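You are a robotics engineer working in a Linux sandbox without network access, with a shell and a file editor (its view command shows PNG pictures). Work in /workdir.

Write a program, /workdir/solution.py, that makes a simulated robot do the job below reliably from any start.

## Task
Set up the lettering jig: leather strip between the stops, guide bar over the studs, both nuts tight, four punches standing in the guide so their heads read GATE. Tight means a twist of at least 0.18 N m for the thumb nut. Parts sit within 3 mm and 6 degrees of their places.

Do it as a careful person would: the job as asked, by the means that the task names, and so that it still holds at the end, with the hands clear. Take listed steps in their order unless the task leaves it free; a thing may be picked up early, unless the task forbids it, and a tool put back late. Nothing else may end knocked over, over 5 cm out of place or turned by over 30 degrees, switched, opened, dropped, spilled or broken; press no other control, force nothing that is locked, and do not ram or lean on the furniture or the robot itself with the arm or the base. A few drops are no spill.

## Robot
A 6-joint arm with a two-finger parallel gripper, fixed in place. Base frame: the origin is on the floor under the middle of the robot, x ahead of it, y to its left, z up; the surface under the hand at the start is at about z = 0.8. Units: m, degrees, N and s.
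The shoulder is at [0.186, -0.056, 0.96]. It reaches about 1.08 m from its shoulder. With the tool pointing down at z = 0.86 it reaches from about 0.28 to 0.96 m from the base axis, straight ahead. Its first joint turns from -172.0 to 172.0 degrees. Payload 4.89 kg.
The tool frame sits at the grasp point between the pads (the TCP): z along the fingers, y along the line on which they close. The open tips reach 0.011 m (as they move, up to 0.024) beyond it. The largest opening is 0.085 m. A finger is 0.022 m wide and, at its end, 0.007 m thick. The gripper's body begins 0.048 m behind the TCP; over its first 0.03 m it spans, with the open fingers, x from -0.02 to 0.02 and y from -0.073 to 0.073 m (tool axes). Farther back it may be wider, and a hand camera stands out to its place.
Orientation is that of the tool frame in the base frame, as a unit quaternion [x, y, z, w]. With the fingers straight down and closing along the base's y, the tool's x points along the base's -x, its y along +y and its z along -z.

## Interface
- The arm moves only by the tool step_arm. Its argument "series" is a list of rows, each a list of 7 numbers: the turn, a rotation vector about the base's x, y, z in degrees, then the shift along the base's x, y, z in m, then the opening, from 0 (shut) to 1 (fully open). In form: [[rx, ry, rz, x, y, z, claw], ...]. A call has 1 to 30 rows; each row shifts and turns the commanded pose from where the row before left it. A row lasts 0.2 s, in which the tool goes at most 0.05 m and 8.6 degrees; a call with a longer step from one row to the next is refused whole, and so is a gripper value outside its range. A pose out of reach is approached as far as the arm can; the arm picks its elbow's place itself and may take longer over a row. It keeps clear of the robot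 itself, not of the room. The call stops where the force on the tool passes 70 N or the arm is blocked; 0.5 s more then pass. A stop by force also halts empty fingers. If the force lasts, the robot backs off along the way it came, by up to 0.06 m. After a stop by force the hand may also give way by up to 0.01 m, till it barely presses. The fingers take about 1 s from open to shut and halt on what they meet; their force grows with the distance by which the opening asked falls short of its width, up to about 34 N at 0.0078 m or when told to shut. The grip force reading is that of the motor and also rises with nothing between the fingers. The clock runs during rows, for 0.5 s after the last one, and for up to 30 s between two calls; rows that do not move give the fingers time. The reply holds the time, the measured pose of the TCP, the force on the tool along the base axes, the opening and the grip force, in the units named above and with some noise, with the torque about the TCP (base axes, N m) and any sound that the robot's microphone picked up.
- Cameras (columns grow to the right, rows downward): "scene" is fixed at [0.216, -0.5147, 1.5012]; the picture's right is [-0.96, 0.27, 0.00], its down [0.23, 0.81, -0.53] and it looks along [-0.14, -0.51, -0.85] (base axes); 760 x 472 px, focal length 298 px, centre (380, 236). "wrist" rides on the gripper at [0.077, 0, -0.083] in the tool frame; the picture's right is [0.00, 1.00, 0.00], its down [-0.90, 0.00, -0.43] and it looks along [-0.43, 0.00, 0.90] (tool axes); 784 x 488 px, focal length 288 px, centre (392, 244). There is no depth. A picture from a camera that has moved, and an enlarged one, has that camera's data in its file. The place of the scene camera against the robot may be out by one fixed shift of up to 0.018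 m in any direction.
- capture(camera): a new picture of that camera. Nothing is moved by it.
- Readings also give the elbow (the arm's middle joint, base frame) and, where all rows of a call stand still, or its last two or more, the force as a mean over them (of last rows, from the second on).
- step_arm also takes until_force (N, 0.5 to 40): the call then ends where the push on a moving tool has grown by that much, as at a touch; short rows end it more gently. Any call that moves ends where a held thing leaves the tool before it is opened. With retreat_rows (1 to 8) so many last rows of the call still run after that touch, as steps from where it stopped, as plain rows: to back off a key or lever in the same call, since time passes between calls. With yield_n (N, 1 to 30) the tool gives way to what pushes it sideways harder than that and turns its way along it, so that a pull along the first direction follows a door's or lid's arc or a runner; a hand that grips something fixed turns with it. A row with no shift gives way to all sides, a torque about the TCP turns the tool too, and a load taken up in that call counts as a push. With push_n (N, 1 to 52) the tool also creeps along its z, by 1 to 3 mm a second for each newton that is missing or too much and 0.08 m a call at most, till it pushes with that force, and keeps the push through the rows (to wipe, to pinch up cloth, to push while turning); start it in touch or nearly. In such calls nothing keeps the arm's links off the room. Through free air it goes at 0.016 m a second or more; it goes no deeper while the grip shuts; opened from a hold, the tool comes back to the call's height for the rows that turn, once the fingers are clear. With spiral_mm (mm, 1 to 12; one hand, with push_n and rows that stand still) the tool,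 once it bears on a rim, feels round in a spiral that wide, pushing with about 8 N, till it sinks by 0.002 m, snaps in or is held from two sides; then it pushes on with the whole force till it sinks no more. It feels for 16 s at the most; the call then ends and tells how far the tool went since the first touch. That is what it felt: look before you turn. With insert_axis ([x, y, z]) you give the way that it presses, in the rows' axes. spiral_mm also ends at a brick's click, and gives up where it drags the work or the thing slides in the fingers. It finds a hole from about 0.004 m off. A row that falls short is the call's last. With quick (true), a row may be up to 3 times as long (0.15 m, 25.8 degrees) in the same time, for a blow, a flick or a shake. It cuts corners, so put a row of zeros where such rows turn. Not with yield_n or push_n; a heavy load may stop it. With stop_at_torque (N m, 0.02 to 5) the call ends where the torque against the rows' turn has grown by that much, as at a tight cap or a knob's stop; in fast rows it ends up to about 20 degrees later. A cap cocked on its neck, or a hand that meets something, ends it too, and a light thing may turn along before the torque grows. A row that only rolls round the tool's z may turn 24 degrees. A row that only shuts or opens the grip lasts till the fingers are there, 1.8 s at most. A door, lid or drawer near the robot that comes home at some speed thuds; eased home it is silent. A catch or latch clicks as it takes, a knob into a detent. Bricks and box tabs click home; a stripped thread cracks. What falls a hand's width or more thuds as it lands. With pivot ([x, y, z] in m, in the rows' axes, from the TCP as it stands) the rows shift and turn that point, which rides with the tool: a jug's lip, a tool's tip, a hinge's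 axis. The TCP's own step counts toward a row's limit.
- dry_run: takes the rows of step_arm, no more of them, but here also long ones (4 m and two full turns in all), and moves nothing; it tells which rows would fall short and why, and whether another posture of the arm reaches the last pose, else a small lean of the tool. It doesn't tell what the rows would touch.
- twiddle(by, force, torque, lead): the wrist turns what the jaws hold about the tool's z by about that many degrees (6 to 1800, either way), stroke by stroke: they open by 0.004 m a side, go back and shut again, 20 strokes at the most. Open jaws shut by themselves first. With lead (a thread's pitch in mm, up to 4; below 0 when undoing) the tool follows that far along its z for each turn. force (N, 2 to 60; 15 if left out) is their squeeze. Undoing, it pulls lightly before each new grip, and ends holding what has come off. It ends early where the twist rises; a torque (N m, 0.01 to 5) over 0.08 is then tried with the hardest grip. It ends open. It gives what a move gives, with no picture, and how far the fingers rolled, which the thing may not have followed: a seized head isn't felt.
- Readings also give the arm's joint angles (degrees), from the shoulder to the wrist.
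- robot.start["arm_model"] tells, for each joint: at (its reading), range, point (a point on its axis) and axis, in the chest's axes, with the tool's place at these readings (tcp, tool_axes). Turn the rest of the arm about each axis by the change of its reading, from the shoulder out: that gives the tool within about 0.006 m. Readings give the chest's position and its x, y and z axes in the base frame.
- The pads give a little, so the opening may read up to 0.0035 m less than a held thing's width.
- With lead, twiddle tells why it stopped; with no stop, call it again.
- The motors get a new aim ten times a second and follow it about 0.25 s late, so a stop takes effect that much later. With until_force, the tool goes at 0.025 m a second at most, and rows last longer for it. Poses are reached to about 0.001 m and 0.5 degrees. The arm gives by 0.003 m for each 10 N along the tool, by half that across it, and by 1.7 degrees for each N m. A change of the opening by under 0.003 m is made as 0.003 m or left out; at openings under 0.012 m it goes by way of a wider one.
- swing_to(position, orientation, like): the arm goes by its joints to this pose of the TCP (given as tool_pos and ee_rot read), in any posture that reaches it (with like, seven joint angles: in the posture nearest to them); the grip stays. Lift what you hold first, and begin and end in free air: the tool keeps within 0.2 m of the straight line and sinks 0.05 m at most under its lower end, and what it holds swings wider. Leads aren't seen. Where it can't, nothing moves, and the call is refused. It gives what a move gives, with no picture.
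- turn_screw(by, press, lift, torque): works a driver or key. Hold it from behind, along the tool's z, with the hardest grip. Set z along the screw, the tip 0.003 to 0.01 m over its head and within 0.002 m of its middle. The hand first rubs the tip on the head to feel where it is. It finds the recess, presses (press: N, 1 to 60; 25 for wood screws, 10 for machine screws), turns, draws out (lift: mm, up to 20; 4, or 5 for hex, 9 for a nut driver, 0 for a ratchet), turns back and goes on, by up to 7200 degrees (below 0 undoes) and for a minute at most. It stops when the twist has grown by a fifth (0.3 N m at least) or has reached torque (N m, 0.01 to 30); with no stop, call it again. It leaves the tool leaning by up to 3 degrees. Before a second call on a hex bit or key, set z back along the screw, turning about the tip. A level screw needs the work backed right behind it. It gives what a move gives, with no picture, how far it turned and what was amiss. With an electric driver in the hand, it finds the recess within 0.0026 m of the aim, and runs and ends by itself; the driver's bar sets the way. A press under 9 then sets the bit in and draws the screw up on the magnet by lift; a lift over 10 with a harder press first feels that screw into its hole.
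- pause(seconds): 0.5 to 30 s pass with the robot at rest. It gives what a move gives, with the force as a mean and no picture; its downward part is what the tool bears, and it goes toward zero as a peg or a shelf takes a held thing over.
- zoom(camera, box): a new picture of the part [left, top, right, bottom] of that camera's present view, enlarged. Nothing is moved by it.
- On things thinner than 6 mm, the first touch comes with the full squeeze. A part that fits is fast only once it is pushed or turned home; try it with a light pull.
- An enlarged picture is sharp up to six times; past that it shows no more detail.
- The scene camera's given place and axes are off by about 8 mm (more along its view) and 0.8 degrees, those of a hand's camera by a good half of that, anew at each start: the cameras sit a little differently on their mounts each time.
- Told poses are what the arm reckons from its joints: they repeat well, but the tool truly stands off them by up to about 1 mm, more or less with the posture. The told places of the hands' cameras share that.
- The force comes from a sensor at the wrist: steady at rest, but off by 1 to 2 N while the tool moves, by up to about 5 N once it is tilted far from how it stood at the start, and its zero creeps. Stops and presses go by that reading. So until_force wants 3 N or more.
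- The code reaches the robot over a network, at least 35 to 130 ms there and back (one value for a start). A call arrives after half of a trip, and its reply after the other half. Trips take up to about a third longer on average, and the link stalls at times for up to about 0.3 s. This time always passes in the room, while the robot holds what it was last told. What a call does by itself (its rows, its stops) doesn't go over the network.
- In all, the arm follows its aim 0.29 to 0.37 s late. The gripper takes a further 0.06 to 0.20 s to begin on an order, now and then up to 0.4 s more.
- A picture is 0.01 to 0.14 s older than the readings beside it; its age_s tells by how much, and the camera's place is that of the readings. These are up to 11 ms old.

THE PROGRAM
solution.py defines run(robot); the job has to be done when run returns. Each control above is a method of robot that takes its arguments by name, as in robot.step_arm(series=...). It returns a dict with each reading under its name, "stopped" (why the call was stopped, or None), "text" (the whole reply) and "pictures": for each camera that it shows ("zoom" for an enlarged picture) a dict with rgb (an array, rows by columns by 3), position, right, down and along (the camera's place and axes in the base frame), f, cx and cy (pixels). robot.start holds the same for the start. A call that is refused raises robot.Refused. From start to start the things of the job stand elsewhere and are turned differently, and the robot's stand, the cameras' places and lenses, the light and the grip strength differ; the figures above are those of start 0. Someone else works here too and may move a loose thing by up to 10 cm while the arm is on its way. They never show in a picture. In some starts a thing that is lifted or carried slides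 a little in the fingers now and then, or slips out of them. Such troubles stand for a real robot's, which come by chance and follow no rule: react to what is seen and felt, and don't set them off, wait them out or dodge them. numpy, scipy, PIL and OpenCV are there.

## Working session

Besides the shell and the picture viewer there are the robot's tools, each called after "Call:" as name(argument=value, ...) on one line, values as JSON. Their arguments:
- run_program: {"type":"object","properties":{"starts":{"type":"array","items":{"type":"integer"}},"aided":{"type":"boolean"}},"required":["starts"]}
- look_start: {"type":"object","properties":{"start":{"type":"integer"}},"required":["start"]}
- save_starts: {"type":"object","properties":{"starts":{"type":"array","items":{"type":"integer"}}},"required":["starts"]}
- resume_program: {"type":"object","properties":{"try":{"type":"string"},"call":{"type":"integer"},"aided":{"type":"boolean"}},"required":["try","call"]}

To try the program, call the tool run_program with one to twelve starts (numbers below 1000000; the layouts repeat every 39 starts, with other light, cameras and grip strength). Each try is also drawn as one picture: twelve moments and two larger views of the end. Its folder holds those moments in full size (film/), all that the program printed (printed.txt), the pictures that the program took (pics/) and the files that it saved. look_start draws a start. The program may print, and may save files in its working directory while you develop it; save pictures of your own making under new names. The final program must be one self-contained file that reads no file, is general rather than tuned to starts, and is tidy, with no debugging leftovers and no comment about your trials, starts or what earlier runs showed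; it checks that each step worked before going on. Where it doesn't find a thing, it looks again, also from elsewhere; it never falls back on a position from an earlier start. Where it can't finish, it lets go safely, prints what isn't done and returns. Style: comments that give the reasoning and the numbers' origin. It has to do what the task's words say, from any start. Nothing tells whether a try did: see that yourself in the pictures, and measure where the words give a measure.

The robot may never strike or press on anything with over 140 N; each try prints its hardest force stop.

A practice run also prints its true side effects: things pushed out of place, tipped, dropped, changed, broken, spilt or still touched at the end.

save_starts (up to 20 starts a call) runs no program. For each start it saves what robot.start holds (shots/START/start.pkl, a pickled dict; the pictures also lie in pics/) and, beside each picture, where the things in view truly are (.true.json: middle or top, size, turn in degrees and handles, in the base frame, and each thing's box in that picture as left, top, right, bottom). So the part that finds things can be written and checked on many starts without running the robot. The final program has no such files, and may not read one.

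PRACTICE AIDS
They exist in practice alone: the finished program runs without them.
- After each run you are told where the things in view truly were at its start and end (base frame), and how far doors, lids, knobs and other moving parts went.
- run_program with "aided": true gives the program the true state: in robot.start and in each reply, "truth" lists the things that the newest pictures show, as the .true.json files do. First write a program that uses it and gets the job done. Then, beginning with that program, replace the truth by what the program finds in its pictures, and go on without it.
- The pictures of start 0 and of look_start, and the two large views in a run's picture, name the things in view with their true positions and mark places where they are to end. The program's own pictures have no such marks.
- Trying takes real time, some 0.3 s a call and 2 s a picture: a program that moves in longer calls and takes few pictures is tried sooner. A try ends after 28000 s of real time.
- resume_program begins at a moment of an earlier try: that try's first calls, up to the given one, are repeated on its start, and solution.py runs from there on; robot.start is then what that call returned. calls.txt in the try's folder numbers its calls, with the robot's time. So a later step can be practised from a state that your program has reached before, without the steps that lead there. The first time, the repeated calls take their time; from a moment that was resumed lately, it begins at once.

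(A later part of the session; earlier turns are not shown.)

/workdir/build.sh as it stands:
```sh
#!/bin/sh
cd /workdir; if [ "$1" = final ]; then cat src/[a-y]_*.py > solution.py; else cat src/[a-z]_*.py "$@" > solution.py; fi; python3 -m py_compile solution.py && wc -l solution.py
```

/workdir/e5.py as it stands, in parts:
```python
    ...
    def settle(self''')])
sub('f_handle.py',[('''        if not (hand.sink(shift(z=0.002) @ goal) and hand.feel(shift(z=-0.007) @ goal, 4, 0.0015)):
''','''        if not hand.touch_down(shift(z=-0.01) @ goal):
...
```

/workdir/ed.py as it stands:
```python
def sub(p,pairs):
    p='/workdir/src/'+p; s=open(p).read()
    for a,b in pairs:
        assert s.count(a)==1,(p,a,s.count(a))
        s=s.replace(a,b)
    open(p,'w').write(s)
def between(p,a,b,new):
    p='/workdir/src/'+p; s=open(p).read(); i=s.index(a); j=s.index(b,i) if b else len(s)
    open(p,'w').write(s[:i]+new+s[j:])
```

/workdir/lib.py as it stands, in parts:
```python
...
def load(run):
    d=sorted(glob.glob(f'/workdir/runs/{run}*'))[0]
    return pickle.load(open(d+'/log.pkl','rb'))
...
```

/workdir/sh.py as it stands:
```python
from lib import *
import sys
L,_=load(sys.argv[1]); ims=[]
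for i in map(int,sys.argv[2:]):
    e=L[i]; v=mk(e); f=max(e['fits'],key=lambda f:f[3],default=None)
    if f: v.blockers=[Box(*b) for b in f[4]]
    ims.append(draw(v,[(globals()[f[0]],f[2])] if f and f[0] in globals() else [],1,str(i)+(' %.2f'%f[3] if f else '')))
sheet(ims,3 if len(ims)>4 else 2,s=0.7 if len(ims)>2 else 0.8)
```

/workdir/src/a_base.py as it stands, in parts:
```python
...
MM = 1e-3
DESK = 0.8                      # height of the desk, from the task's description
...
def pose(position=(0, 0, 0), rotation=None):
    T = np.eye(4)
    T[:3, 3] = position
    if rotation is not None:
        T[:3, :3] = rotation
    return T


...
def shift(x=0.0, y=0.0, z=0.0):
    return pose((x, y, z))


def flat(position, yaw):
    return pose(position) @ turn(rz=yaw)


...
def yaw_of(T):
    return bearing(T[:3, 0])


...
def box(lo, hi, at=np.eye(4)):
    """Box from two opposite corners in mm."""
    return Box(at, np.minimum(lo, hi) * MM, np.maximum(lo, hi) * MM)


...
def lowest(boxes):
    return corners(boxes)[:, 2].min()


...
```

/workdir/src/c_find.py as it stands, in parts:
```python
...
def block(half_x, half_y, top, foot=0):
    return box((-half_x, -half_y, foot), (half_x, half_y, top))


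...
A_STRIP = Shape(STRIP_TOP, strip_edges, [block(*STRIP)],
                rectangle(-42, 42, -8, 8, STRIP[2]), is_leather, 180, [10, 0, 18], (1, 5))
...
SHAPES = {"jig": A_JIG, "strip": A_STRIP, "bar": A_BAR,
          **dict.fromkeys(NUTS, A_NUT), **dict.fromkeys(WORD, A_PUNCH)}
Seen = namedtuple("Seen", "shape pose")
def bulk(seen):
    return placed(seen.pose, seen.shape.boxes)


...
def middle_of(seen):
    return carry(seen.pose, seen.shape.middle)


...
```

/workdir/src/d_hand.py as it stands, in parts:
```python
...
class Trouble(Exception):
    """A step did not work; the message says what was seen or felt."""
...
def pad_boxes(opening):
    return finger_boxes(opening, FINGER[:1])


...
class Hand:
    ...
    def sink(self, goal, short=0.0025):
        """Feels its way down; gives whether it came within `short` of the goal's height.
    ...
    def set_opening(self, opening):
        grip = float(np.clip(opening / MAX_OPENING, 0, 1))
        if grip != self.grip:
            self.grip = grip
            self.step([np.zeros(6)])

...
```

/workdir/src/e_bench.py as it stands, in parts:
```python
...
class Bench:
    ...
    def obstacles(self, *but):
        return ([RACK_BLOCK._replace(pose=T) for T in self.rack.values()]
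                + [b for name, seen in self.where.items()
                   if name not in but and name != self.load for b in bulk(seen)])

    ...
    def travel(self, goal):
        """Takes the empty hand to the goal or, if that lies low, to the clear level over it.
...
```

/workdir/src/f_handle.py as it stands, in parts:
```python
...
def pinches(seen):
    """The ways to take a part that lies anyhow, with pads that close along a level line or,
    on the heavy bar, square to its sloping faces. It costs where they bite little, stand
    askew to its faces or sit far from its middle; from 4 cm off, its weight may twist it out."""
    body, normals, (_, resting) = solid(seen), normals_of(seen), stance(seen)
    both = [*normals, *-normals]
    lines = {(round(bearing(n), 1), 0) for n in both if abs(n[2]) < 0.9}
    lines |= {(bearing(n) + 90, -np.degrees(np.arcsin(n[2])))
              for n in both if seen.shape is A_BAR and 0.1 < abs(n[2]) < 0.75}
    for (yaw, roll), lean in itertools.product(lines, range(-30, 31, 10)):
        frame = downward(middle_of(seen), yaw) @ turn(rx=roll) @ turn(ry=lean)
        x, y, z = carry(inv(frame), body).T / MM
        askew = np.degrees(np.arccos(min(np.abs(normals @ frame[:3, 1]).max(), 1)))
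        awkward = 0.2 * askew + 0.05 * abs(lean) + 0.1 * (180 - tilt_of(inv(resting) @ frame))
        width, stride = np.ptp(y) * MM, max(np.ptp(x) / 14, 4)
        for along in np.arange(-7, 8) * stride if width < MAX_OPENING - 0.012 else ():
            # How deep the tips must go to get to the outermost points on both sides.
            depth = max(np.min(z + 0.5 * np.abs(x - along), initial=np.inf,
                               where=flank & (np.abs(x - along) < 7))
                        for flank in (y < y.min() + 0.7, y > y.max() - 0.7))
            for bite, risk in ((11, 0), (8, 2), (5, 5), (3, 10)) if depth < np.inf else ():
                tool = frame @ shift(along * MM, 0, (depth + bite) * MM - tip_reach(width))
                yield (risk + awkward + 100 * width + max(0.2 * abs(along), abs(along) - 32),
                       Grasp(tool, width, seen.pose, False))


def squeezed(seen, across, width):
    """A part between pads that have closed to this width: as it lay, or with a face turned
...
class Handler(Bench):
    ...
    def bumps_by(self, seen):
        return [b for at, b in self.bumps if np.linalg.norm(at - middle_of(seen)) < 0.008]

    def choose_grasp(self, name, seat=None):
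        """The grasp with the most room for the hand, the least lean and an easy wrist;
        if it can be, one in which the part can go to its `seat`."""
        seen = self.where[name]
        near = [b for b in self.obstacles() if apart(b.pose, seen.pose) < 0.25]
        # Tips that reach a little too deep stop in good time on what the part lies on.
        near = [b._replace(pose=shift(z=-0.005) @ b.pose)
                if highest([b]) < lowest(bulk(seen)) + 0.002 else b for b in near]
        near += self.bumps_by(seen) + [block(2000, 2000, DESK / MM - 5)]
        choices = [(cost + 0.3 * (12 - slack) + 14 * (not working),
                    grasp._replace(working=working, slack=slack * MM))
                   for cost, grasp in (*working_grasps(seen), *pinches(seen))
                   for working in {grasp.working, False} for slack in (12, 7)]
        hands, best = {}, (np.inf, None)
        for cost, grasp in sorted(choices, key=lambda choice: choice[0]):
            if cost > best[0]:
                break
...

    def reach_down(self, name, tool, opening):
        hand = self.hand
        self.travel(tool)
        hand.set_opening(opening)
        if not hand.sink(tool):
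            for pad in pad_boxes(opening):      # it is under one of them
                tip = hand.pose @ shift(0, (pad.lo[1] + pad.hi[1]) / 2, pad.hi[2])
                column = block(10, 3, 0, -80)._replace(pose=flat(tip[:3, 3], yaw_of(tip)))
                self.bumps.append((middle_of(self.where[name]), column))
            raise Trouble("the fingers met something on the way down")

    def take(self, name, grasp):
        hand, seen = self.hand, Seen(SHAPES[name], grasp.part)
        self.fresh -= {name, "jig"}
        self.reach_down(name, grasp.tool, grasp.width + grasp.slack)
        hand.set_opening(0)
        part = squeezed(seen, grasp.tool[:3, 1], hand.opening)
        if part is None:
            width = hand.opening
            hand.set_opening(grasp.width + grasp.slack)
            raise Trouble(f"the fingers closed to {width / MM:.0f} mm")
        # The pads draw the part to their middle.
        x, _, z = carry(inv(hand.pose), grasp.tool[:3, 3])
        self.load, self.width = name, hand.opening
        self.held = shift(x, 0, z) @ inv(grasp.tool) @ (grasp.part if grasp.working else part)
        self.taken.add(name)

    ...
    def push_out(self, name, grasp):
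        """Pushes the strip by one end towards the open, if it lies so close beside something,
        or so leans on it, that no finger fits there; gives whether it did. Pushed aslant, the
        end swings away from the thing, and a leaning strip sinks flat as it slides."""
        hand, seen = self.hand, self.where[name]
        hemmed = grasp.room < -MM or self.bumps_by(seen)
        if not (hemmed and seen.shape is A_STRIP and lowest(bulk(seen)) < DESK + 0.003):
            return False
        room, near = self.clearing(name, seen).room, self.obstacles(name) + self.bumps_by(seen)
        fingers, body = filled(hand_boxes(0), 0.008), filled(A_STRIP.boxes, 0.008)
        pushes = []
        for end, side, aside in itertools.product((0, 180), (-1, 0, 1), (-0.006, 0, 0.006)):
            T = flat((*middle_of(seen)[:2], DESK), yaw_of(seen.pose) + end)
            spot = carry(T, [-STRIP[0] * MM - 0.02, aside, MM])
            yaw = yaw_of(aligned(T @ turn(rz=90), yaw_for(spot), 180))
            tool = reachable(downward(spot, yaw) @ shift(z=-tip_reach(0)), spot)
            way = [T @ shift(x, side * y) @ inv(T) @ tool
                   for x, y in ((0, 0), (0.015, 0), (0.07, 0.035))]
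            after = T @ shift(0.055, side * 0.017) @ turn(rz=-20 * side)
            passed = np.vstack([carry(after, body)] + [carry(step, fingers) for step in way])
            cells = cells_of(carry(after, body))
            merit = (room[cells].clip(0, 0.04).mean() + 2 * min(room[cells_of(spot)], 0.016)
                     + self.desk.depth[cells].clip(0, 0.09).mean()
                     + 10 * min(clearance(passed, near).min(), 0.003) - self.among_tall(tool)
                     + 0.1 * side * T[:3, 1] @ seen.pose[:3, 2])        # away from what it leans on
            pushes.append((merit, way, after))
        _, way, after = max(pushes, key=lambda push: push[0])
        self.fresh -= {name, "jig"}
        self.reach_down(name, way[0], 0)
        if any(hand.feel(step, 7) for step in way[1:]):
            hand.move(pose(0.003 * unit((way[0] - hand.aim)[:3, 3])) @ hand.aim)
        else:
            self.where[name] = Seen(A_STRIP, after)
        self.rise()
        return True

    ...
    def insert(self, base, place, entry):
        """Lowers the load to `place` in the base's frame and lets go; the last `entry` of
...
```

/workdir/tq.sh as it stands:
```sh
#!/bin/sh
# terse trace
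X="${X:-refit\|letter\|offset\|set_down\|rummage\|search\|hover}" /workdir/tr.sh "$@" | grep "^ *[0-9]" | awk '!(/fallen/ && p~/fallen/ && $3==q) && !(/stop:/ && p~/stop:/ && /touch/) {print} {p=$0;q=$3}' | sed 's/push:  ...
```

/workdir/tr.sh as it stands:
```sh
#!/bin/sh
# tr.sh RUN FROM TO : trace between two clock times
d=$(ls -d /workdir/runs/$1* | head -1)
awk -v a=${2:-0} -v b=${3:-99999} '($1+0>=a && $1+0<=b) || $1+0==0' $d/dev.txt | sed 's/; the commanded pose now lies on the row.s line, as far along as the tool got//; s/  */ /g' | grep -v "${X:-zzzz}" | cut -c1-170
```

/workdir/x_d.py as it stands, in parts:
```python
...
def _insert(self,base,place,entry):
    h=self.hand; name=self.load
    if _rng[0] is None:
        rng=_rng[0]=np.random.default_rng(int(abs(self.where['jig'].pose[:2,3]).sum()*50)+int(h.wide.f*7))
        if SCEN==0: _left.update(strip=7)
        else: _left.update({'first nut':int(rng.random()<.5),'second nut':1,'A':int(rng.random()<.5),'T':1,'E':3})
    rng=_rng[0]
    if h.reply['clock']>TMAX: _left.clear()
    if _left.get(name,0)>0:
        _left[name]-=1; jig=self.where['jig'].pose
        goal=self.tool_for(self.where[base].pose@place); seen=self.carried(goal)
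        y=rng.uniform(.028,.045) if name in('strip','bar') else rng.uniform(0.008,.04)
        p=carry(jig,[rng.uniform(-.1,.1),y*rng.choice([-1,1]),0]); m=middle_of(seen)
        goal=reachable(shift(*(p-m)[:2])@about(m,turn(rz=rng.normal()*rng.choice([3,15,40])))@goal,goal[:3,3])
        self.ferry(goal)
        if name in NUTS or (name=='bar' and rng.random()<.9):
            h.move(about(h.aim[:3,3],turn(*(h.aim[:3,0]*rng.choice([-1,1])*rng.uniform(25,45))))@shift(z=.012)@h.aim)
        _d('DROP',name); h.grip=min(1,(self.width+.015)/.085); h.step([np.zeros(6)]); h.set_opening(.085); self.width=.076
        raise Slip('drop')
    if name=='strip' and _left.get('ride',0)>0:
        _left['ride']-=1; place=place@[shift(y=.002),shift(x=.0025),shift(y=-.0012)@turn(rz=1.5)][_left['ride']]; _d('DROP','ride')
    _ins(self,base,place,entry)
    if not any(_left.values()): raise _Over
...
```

```bash
cd /workdir && python3 - <<'E'
from lib import *
L,_=load('033_start10'); last=None
for i,e in enumerate(L):
    for t in e['truth'] or []:
        if 'rest' in t['name']:
            k=str({a:b for a,b in t.items() if a not in('box','size','name','boxes')})[:90]
            if k!=last: print(i,e['tag'],k); last=k
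E
grep -h "70 N" runs/033*/dev.txt | cut -c1-230; F() { ./tq.sh $@ | grep -v "JIG\|BAR\|laid\|==\|NO\|> " | cut -c1-110; echo; }; F 033_start10 445 570;  F 033_start10 690 790; F 033_start24 840 945
```

```text
0 find_bar {'centre': [0.365, 0.334, 0.805], 'yaw': -6.0, 'tilt': 0, 'foot_top_z': [0.8, 0.81]}
21 look_round {'centre': [0.365, 0.333, 0.805], 'yaw': -6.0, 'tilt': 0, 'foot_top_z': [0.8, 0.81]}
40 look_round {'centre': [0.404, 0.317, 0.805], 'yaw': -23.0, 'tilt': 0, 'foot_top_z': [0.8, 0.81]}
153 g {'centre': [0.392, 0.262, 0.805], 'yaw': -21.0, 'tilt': 0, 'foot_top_z': [0.8, 0.81]}
 785.5    stop: r1: the force on the tool passed its limit at 70 N (the readings are from after the stop) [424.8 377.4 826.9 y-88.5 t169.8] [-0.4, 0.2, -0.9] w0.0
 908.8    stop: r1: the force on the tool passed its limit at 70 N (the readings are from after the stop) [480.6 -591.0 827.1 y138.1 t170.2] [0.3, -0.2, 2.5] w0.0
 454.0 fallen [141, 142, 143] STRIP OK [454.3 578.0 812.2 y-99.3 t46.7] s0.77 450
 465.4 fallen [144, 145, 146] STRIP OK [454.1 577.6 811.7 y-99.0 t46.5] s0.73 450
 495.9 took strip [ 90. -1. 1. 30.3 2. -11. ] w4.0 [ 46.18 -34.82 194.66] 24+12 l0 T46 AUX
 498.4 held 152 [ 90.2 -1. 0.4 30.3 2.3 -10.8] [0.87] 0.87
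 508.5 held 153 [ 90.2 -1.1 0.3 31.5 2.4 -10.4] [0.91] 0.91
 511.1 stop: r5: touch [455.6 216.7 845.6 y-165.8 t136.0] [1.5, -0.3, -1.3] w4.0
 539.0 fallen [157, 158, 159] STRIP OK [430.0 215.6 807.5 y30.3 t28.2] s0.88 450
 549.9 fallen [160, 161, 162] STRIP OK [430.0 215.9 805.0 y30.6 t20.9] s0.82 450
 567.6 stop: r13: touch [431.1 216.0 832.0 y-148.8 t179.9] [-0.3, 0.4, 0.7] w42.4
 568.6 !! the fingers met something on the way down [430.9 215.8 831.9 y-149.1 t180.0]

 696.5 push
 703.9 meas [184, 185] STRIP OK [427.4 433.9 800.0 y-88.2 t9.9] s0.82 283 d6.7
 721.4 stop: r4: touch [429.8 376.5 823.6 y-88.0 t169.8] [-0.1, 0.0, -0.4] w42.8
 725.0 !! the fingers closed to 0 mm [430.1 376.1 826.8 y-88.1 t169.7]
 736.5 meas [188, 189] STRIP OK [423.6 434.6 799.7 y-88.4 t0.1] s0.86 300 d3.9
 753.6 stop: r4: touch [425.5 373.7 824.3 y-88.4 t160.3] [0.7, -0.1, -0.3] w43.7
 757.0 !! the fingers closed to 0 mm [425.1 373.1 826.0 y-88.4 t160.3]
 768.5 meas [192, 193] STRIP OK [423.6 434.6 799.3 y-88.4 t0.3] s0.86 300 d0.0
 784.2 stop: r4: touch [425.7 378.5 823.6 y-88.5 t169.9] [0.0, 0.2, -0.2] w43.3
 785.5 stop: r1: the force on the tool passed its limit at 70 N (the readings are from after the stop) [424.8 
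 787.2 !! the fingers closed to 0 mm [425.0 377.5 827.1 y-88.5 t169.7]

 848.8 push
 856.5 meas [145, 146] STRIP OK [436.9 -557.2 799.5 y-41.9 t0.5] s0.87 300 d0.7
 873.6 stop: r4: touch [478.7 -595.0 823.7 y138.0 t169.9] [0.1, 0.8, 1.6] w42.9
 877.4 !! the fingers closed to 0 mm [478.5 -595.9 827.1 y138.0 t169.9]
 890.5 meas [149, 150] STRIP OK [438.7 -553.1 800.0 y-41.7 t0.7] s0.86 270 d4.5
 907.4 stop: r4: touch [480.2 -590.4 823.7 y138.1 t170.2] [1.0, 0.7, 2.4] w43.2
 908.8 stop: r1: the force on the tool passed its limit at 70 N (the readings are from after the stop) [480.6 
 910.4 !! the fingers closed to 0 mm [480.6 -591.2 827.6 y138.1 t170.2]
 923.6 meas [153, 154] STRIP OK [441.1 -547.0 800.3 y-37.9 t2.5] s0.83 204 d6.6
 942.4 stop: r1: the held thing left the tool [485.9 -582.0 827.1 y142.5 t170.1] [1.2, 0.5, 2.7] w0.0
 942.4 !! a part slipped out of the fingers [485.9 -582.0 827.1 y142.5 t170.1]
 943.5 stop: r2: the held thing left the tool [486.5 -582.0 873.0 y142.5 t170.2] [0.2, 0.2, 1.1] w0.0
```

```bash
cd /workdir && python3 sh.py 033_start10 19 40 152 153; ./tr.sh 033_start10 495 530 | cut -c1-150 | head -12
```

```text
 495.9 took strip [ 90. -1. 1. 30.3 2. -11. ] w4.0 [ 46.18 -34.82 194.66] 24+12 l0 T46 AUX
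 495.9 > park [454.9 577.6 813.0 y-99.1 t90.1]
 498.4 held 152 [ 90.2 -1. 0.4 30.3 2.3 -10.8] [0.87] 0.87
 498.4 > set_down [424.4 214.6 816.2 y-165.3 t46.0] [454.6 577.0 874.3 y-99.5 t90.2]
 508.5 held 153 [ 90.2 -1.1 0.3 31.5 2.4 -10.4] [0.91] 0.91
 511.1 stop: r5: touch [455.6 216.7 845.6 y-165.8 t136.0] [1.5, -0.3, -1.3] w4.0
 512.3 stop: r3: touch [455.6 216.6 845.5 y-165.8 t136.0] [1.6, -0.3, -0.6] w4.0
 512.3 > let_go [423.7 214.2 836.2 y-165.5 t46.2]
```

View /workdir/v/a.png

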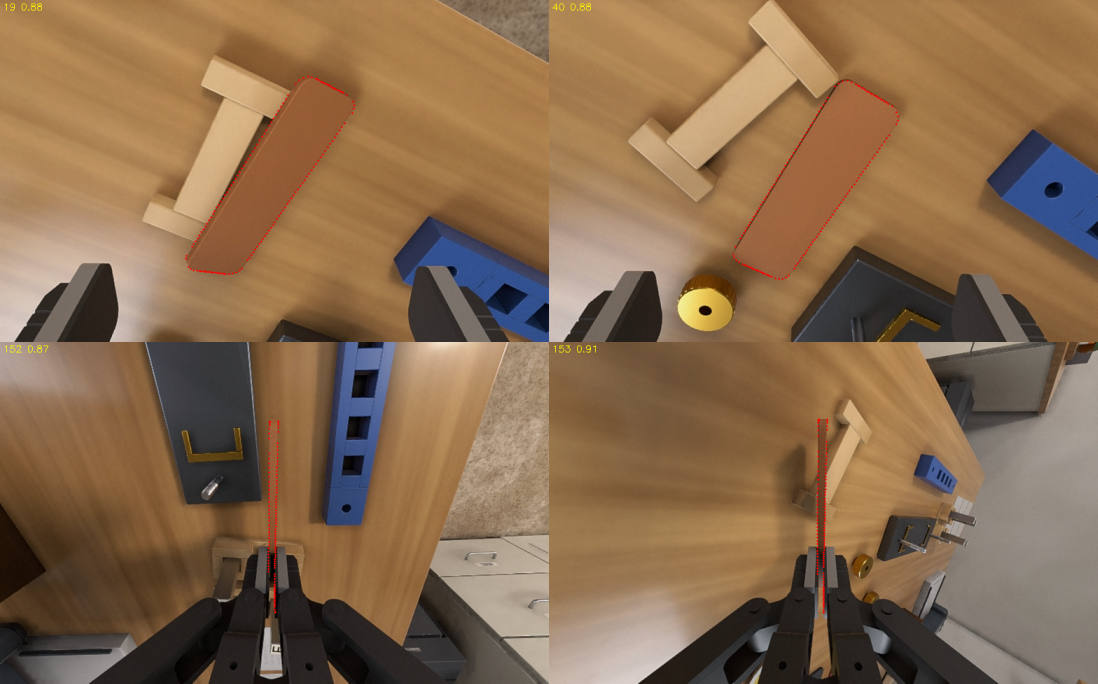

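```bash
cd /workdir && cat > /tmp/e.py <<'E'
import sys; sys.path.insert(0,'/workdir')
from ed import *
sub('f_handle.py',[("max(np.ptp(x) / 14, 4)","max((np.ptp(x) - 20) / 14, 4)"),
('''    def choose_grasp(self''','''    def unseen(self, seen):
        """What must be near a part: what the fingers have met there, and something about
        as high as its rest under the raised edge of a leaning strip."""
        boxes, roll = self.bumps_by(seen), seen.pose[2, 1]
        if seen.shape is A_STRIP and abs(roll) > 0.2 and lowest(bulk(seen)) < DESK + 0.003:
            under = flat((*middle_of(seen)[:2], DESK), yaw_of(seen.pose) + 180 * (roll < 0))
            boxes.append(box((-70, 6, 0), (70, 45, 10), under))
        return boxes

    def choose_grasp(self'''),
("near += self.bumps_by(seen) + [","near += self.unseen(seen) + ["),
("self.obstacles(name) + self.bumps_by(seen)","self.obstacles(name) + self.unseen(seen)"),
("(-0.006, 0, 0.006)","(-0.009, 0, 0.009)"),
("""                     + 0.1 * side * T[:3, 1] @ seen.pose[:3, 2])        # away from what it leans on
""","""                     - abs(aside))
""")])
between('f_handle.py',"    def reach_down","        # The pads draw",'''    def note_bump(self, name, opening):
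        """There is no telling which finger it was, so both keep off these spots from now on."""
        for pad in pad_boxes(opening):
            tip = self.hand.pose @ shift(0, (pad.lo[1] + pad.hi[1]) / 2, pad.hi[2])
            column = block(10, 3, 0, -80)._replace(pose=flat(tip[:3, 3], yaw_of(tip)))
            self.bumps.append((middle_of(self.where[name]), column))

    def reach_down(self, name, tool, opening):
        self.fresh -= {name, "jig"}
        self.travel(tool)
        self.hand.set_opening(opening)
        if not self.hand.sink(tool):
            self.note_bump(name, opening)
            raise Trouble("the fingers met something on the way down")

    def take(self, name, grasp):
        hand, seen, opening = self.hand, Seen(SHAPES[name], grasp.part), grasp.width + grasp.slack
        self.reach_down(name, grasp.tool, opening)
        with suppress(Slip):        # the width tells that as well
            hand.set_opening(0)
        width = hand.opening
        part = squeezed(seen, grasp.tool[:3, 1], width)
        if part is None:
            self.note_bump(name, opening)
            hand.set_opening(opening)
            raise Trouble(f"the fingers closed to {width / MM:.0f} mm")
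''')
sub('f_handle.py',[("""        self.fresh -= {name, "jig"}
        self.reach_down(name, way[0], 0)""","""        self.reach_down(name, way[0], 0)"""),
("self.load, self.width = name, hand.opening","self.load, self.width = name, width")])
s=open('/workdir/x_d.py').read()
s=s.replace("_left.update(strip=7)","_left.update(strip=0)")
open('/workdir/x_d.py','w').write(s)
E
python3 /tmp/e.py && python3 t44.py 2>&1 | tail -1; ./build.sh x_d.py; python3 - <<'E'
import json,glob,numpy as np
for d in sorted(glob.glob('/workdir/shots/*'),key=lambda d:int(d.split('/')[-1])):
    T={}
    for f in glob.glob(d+'/**/*.true.json',recursive=True):
        j=json.load(open(f)); j=j if isinstance(j,list) else [v for v in j.values() if isinstance(v,list)][0]
        for t in j: T[t['name']]=t
    s,r=T.get('leather strip'),T.get('wooden rest')
    if not s: print(d[15:],'unseen'); continue
    if s['tilt']>0 or abs(s['centre'][2]-.812)>.001 or r and np.linalg.norm(np.subtract(s['centre'],r['centre'])[:2])>.003: print(d[15:],s['centre'],s['yaw'],s['tilt'],r and (r['centre'],r['yaw']))
E
```

```text
AttributeError: 'Fake' object has no attribute 'width'
2403 solution.py
4 [0.185, -0.463, 0.802] 106.0 0 ([0.237, -0.427, 0.805], -100.0)
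10 [0.367, 0.358, 0.81] 170.0 25 ([0.365, 0.334, 0.805], -6.0)
21 [0.243, -0.644, 0.812] -125.0 0 ([0.247, -0.626, 0.805], -121.0)
23 [0.446, -0.277, 0.812] -36.0 0 ([0.431, -0.288, 0.805], -50.0)
25 [0.35, -0.574, 0.812] -74.0 0 ([0.357, -0.582, 0.805], -102.0)
32 [0.319, -0.351, 0.812] -99.0 0 ([0.312, -0.363, 0.805], -112.0)
```

```bash
cd /workdir && cat t44.py | head -50; python3 t44.py 2>&1 | tail -12; ls shots | wc -l
```

```text
from lib import *
import time
class Fake:
    class Refused(Exception): pass
    def __init__(s):
        s.start=pickle.load(open('shots/24/start.pkl','rb')); s.T=pose(s.start['tool_pos'],Rotation.from_quat(s.start['ee_rot']).as_matrix()); s.path=[]; s.w=.085
    def step_arm(s,series,until_force=None,**k):
        st=None
        for r in series:
            assert np.linalg.norm(r[:3])<=8.6 and np.linalg.norm(r[3:6])<=.05,r
            if until_force and s.job.load and lowest(bulk(s.job.carried(s.T))+placed(s.T,finger_boxes(s.w)))<DESK-.003: st='touch';break
            s.T=pose(r[3:6])@about(s.T[:3,3],turn(*r[:3]))@s.T; s.path.append(s.T); s.w=max(r[6]*.085,s.width)
        return dict(tool_pos=s.T[:3,3],ee_rot=Rotation.from_matrix(s.T[:3,:3]).as_quat(),grip_width=s.w,stopped=st,text='')
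for d in sorted(glob.glob('runs/025*'))[:2]:
    desk,_,where,rack=pickle.load(open(d+'/survey.pkl','rb')); bare,low=desk[:2]
    bare|=(room_in(relief(bulk(Seen(A_BAR,where['bar'])))<DESK+MM)<.025)&(desk[2]>.01); where['bar']=where['jig']@shift(z=.019); where['strip']=where['jig']@shift(z=.015)
    for name,R in (('first nut',turn(ry=170)),('A',turn(ry=40)),('bar',turn(rx=90)),('strip',turn(rx=50))):
        r=Fake(); job=r.job=Job(r); job.desk,job.rack=Desk(desk[0],desk[1],desk[2]>.42,desk[2]),rack; job.where={k:Seen(SHAPES[k],T) for k,T in where.items()}
        job.locate=lambda n:job.where[n]; job.check_load=lambda:None; job.find_head=lambda n:None
        def take(n,g,f=job.take): r.width=g.width; f(n,g); print('  took',ps(g.tool),g.working)
        def let_go(f=job.let_go):
            n=job.load; print('  let go',ps(r.T),ps(job.carried(r.T).pose)); f(); rest,fr=stance(job.where[n]); job.where[n]=Seen(SHAPES[n],flat((*fr[:2,3],DESK),yaw_of(fr))@SHAPES[n].rests[rest])
        job.take,job.let_go=take,let_go
        s=Seen(SHAPES[name],where['jig']@shift(y=.07)@turn(rz=10)@R); job.where[name]=Seen(s.shape,shift(z=DESK-lowest(bulk(s)))@s.pose)
        t=time.time(); job.fetch(name); print(d[-2:],name,'%.1fs'%(time.time()-t))
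  File "/workdir/src/d_hand.py", line 156, in fly
    if not self.follow(way + way[-1:]):
           ~~~~~~~~~~~^^^^^^^^^^^^^^^^
  File "/workdir/src/d_hand.py", line 148, in follow
    self.step(rows[k:k + 30], **options)
    ~~~~~~~~~^^^^^^^^^^^^^^^^^^^^^^^^^^^
  File "/workdir/src/d_hand.py", line 117, in step
    reply = self.robot.step_arm(series=[[*map(float, r), self.grip] for r in rows], **options)
  File "/workdir/t44.py", line 12, in step_arm
    s.T=pose(r[3:6])@about(s.T[:3,3],turn(*r[:3]))@s.T; s.path.append(s.T); s.w=max(r[6]*.085,s.width)
                                                                                              ^^^^^^^
AttributeError: 'Fake' object has no attribute 'width'
39
```

```bash
cd /workdir && sed -i 's/s.path=\[\]; s.w=.085/s.path=[]; s.w=.085; s.width=0/' t44.py; python3 t44.py 2>&1 | tail -3; ./build.sh
```

```text
24 bar 1.9s
  took [309.1 -515.2 823.5 yaw 18.21 tilt 180.00] True
24 strip 10.2s
2365 solution.py
```

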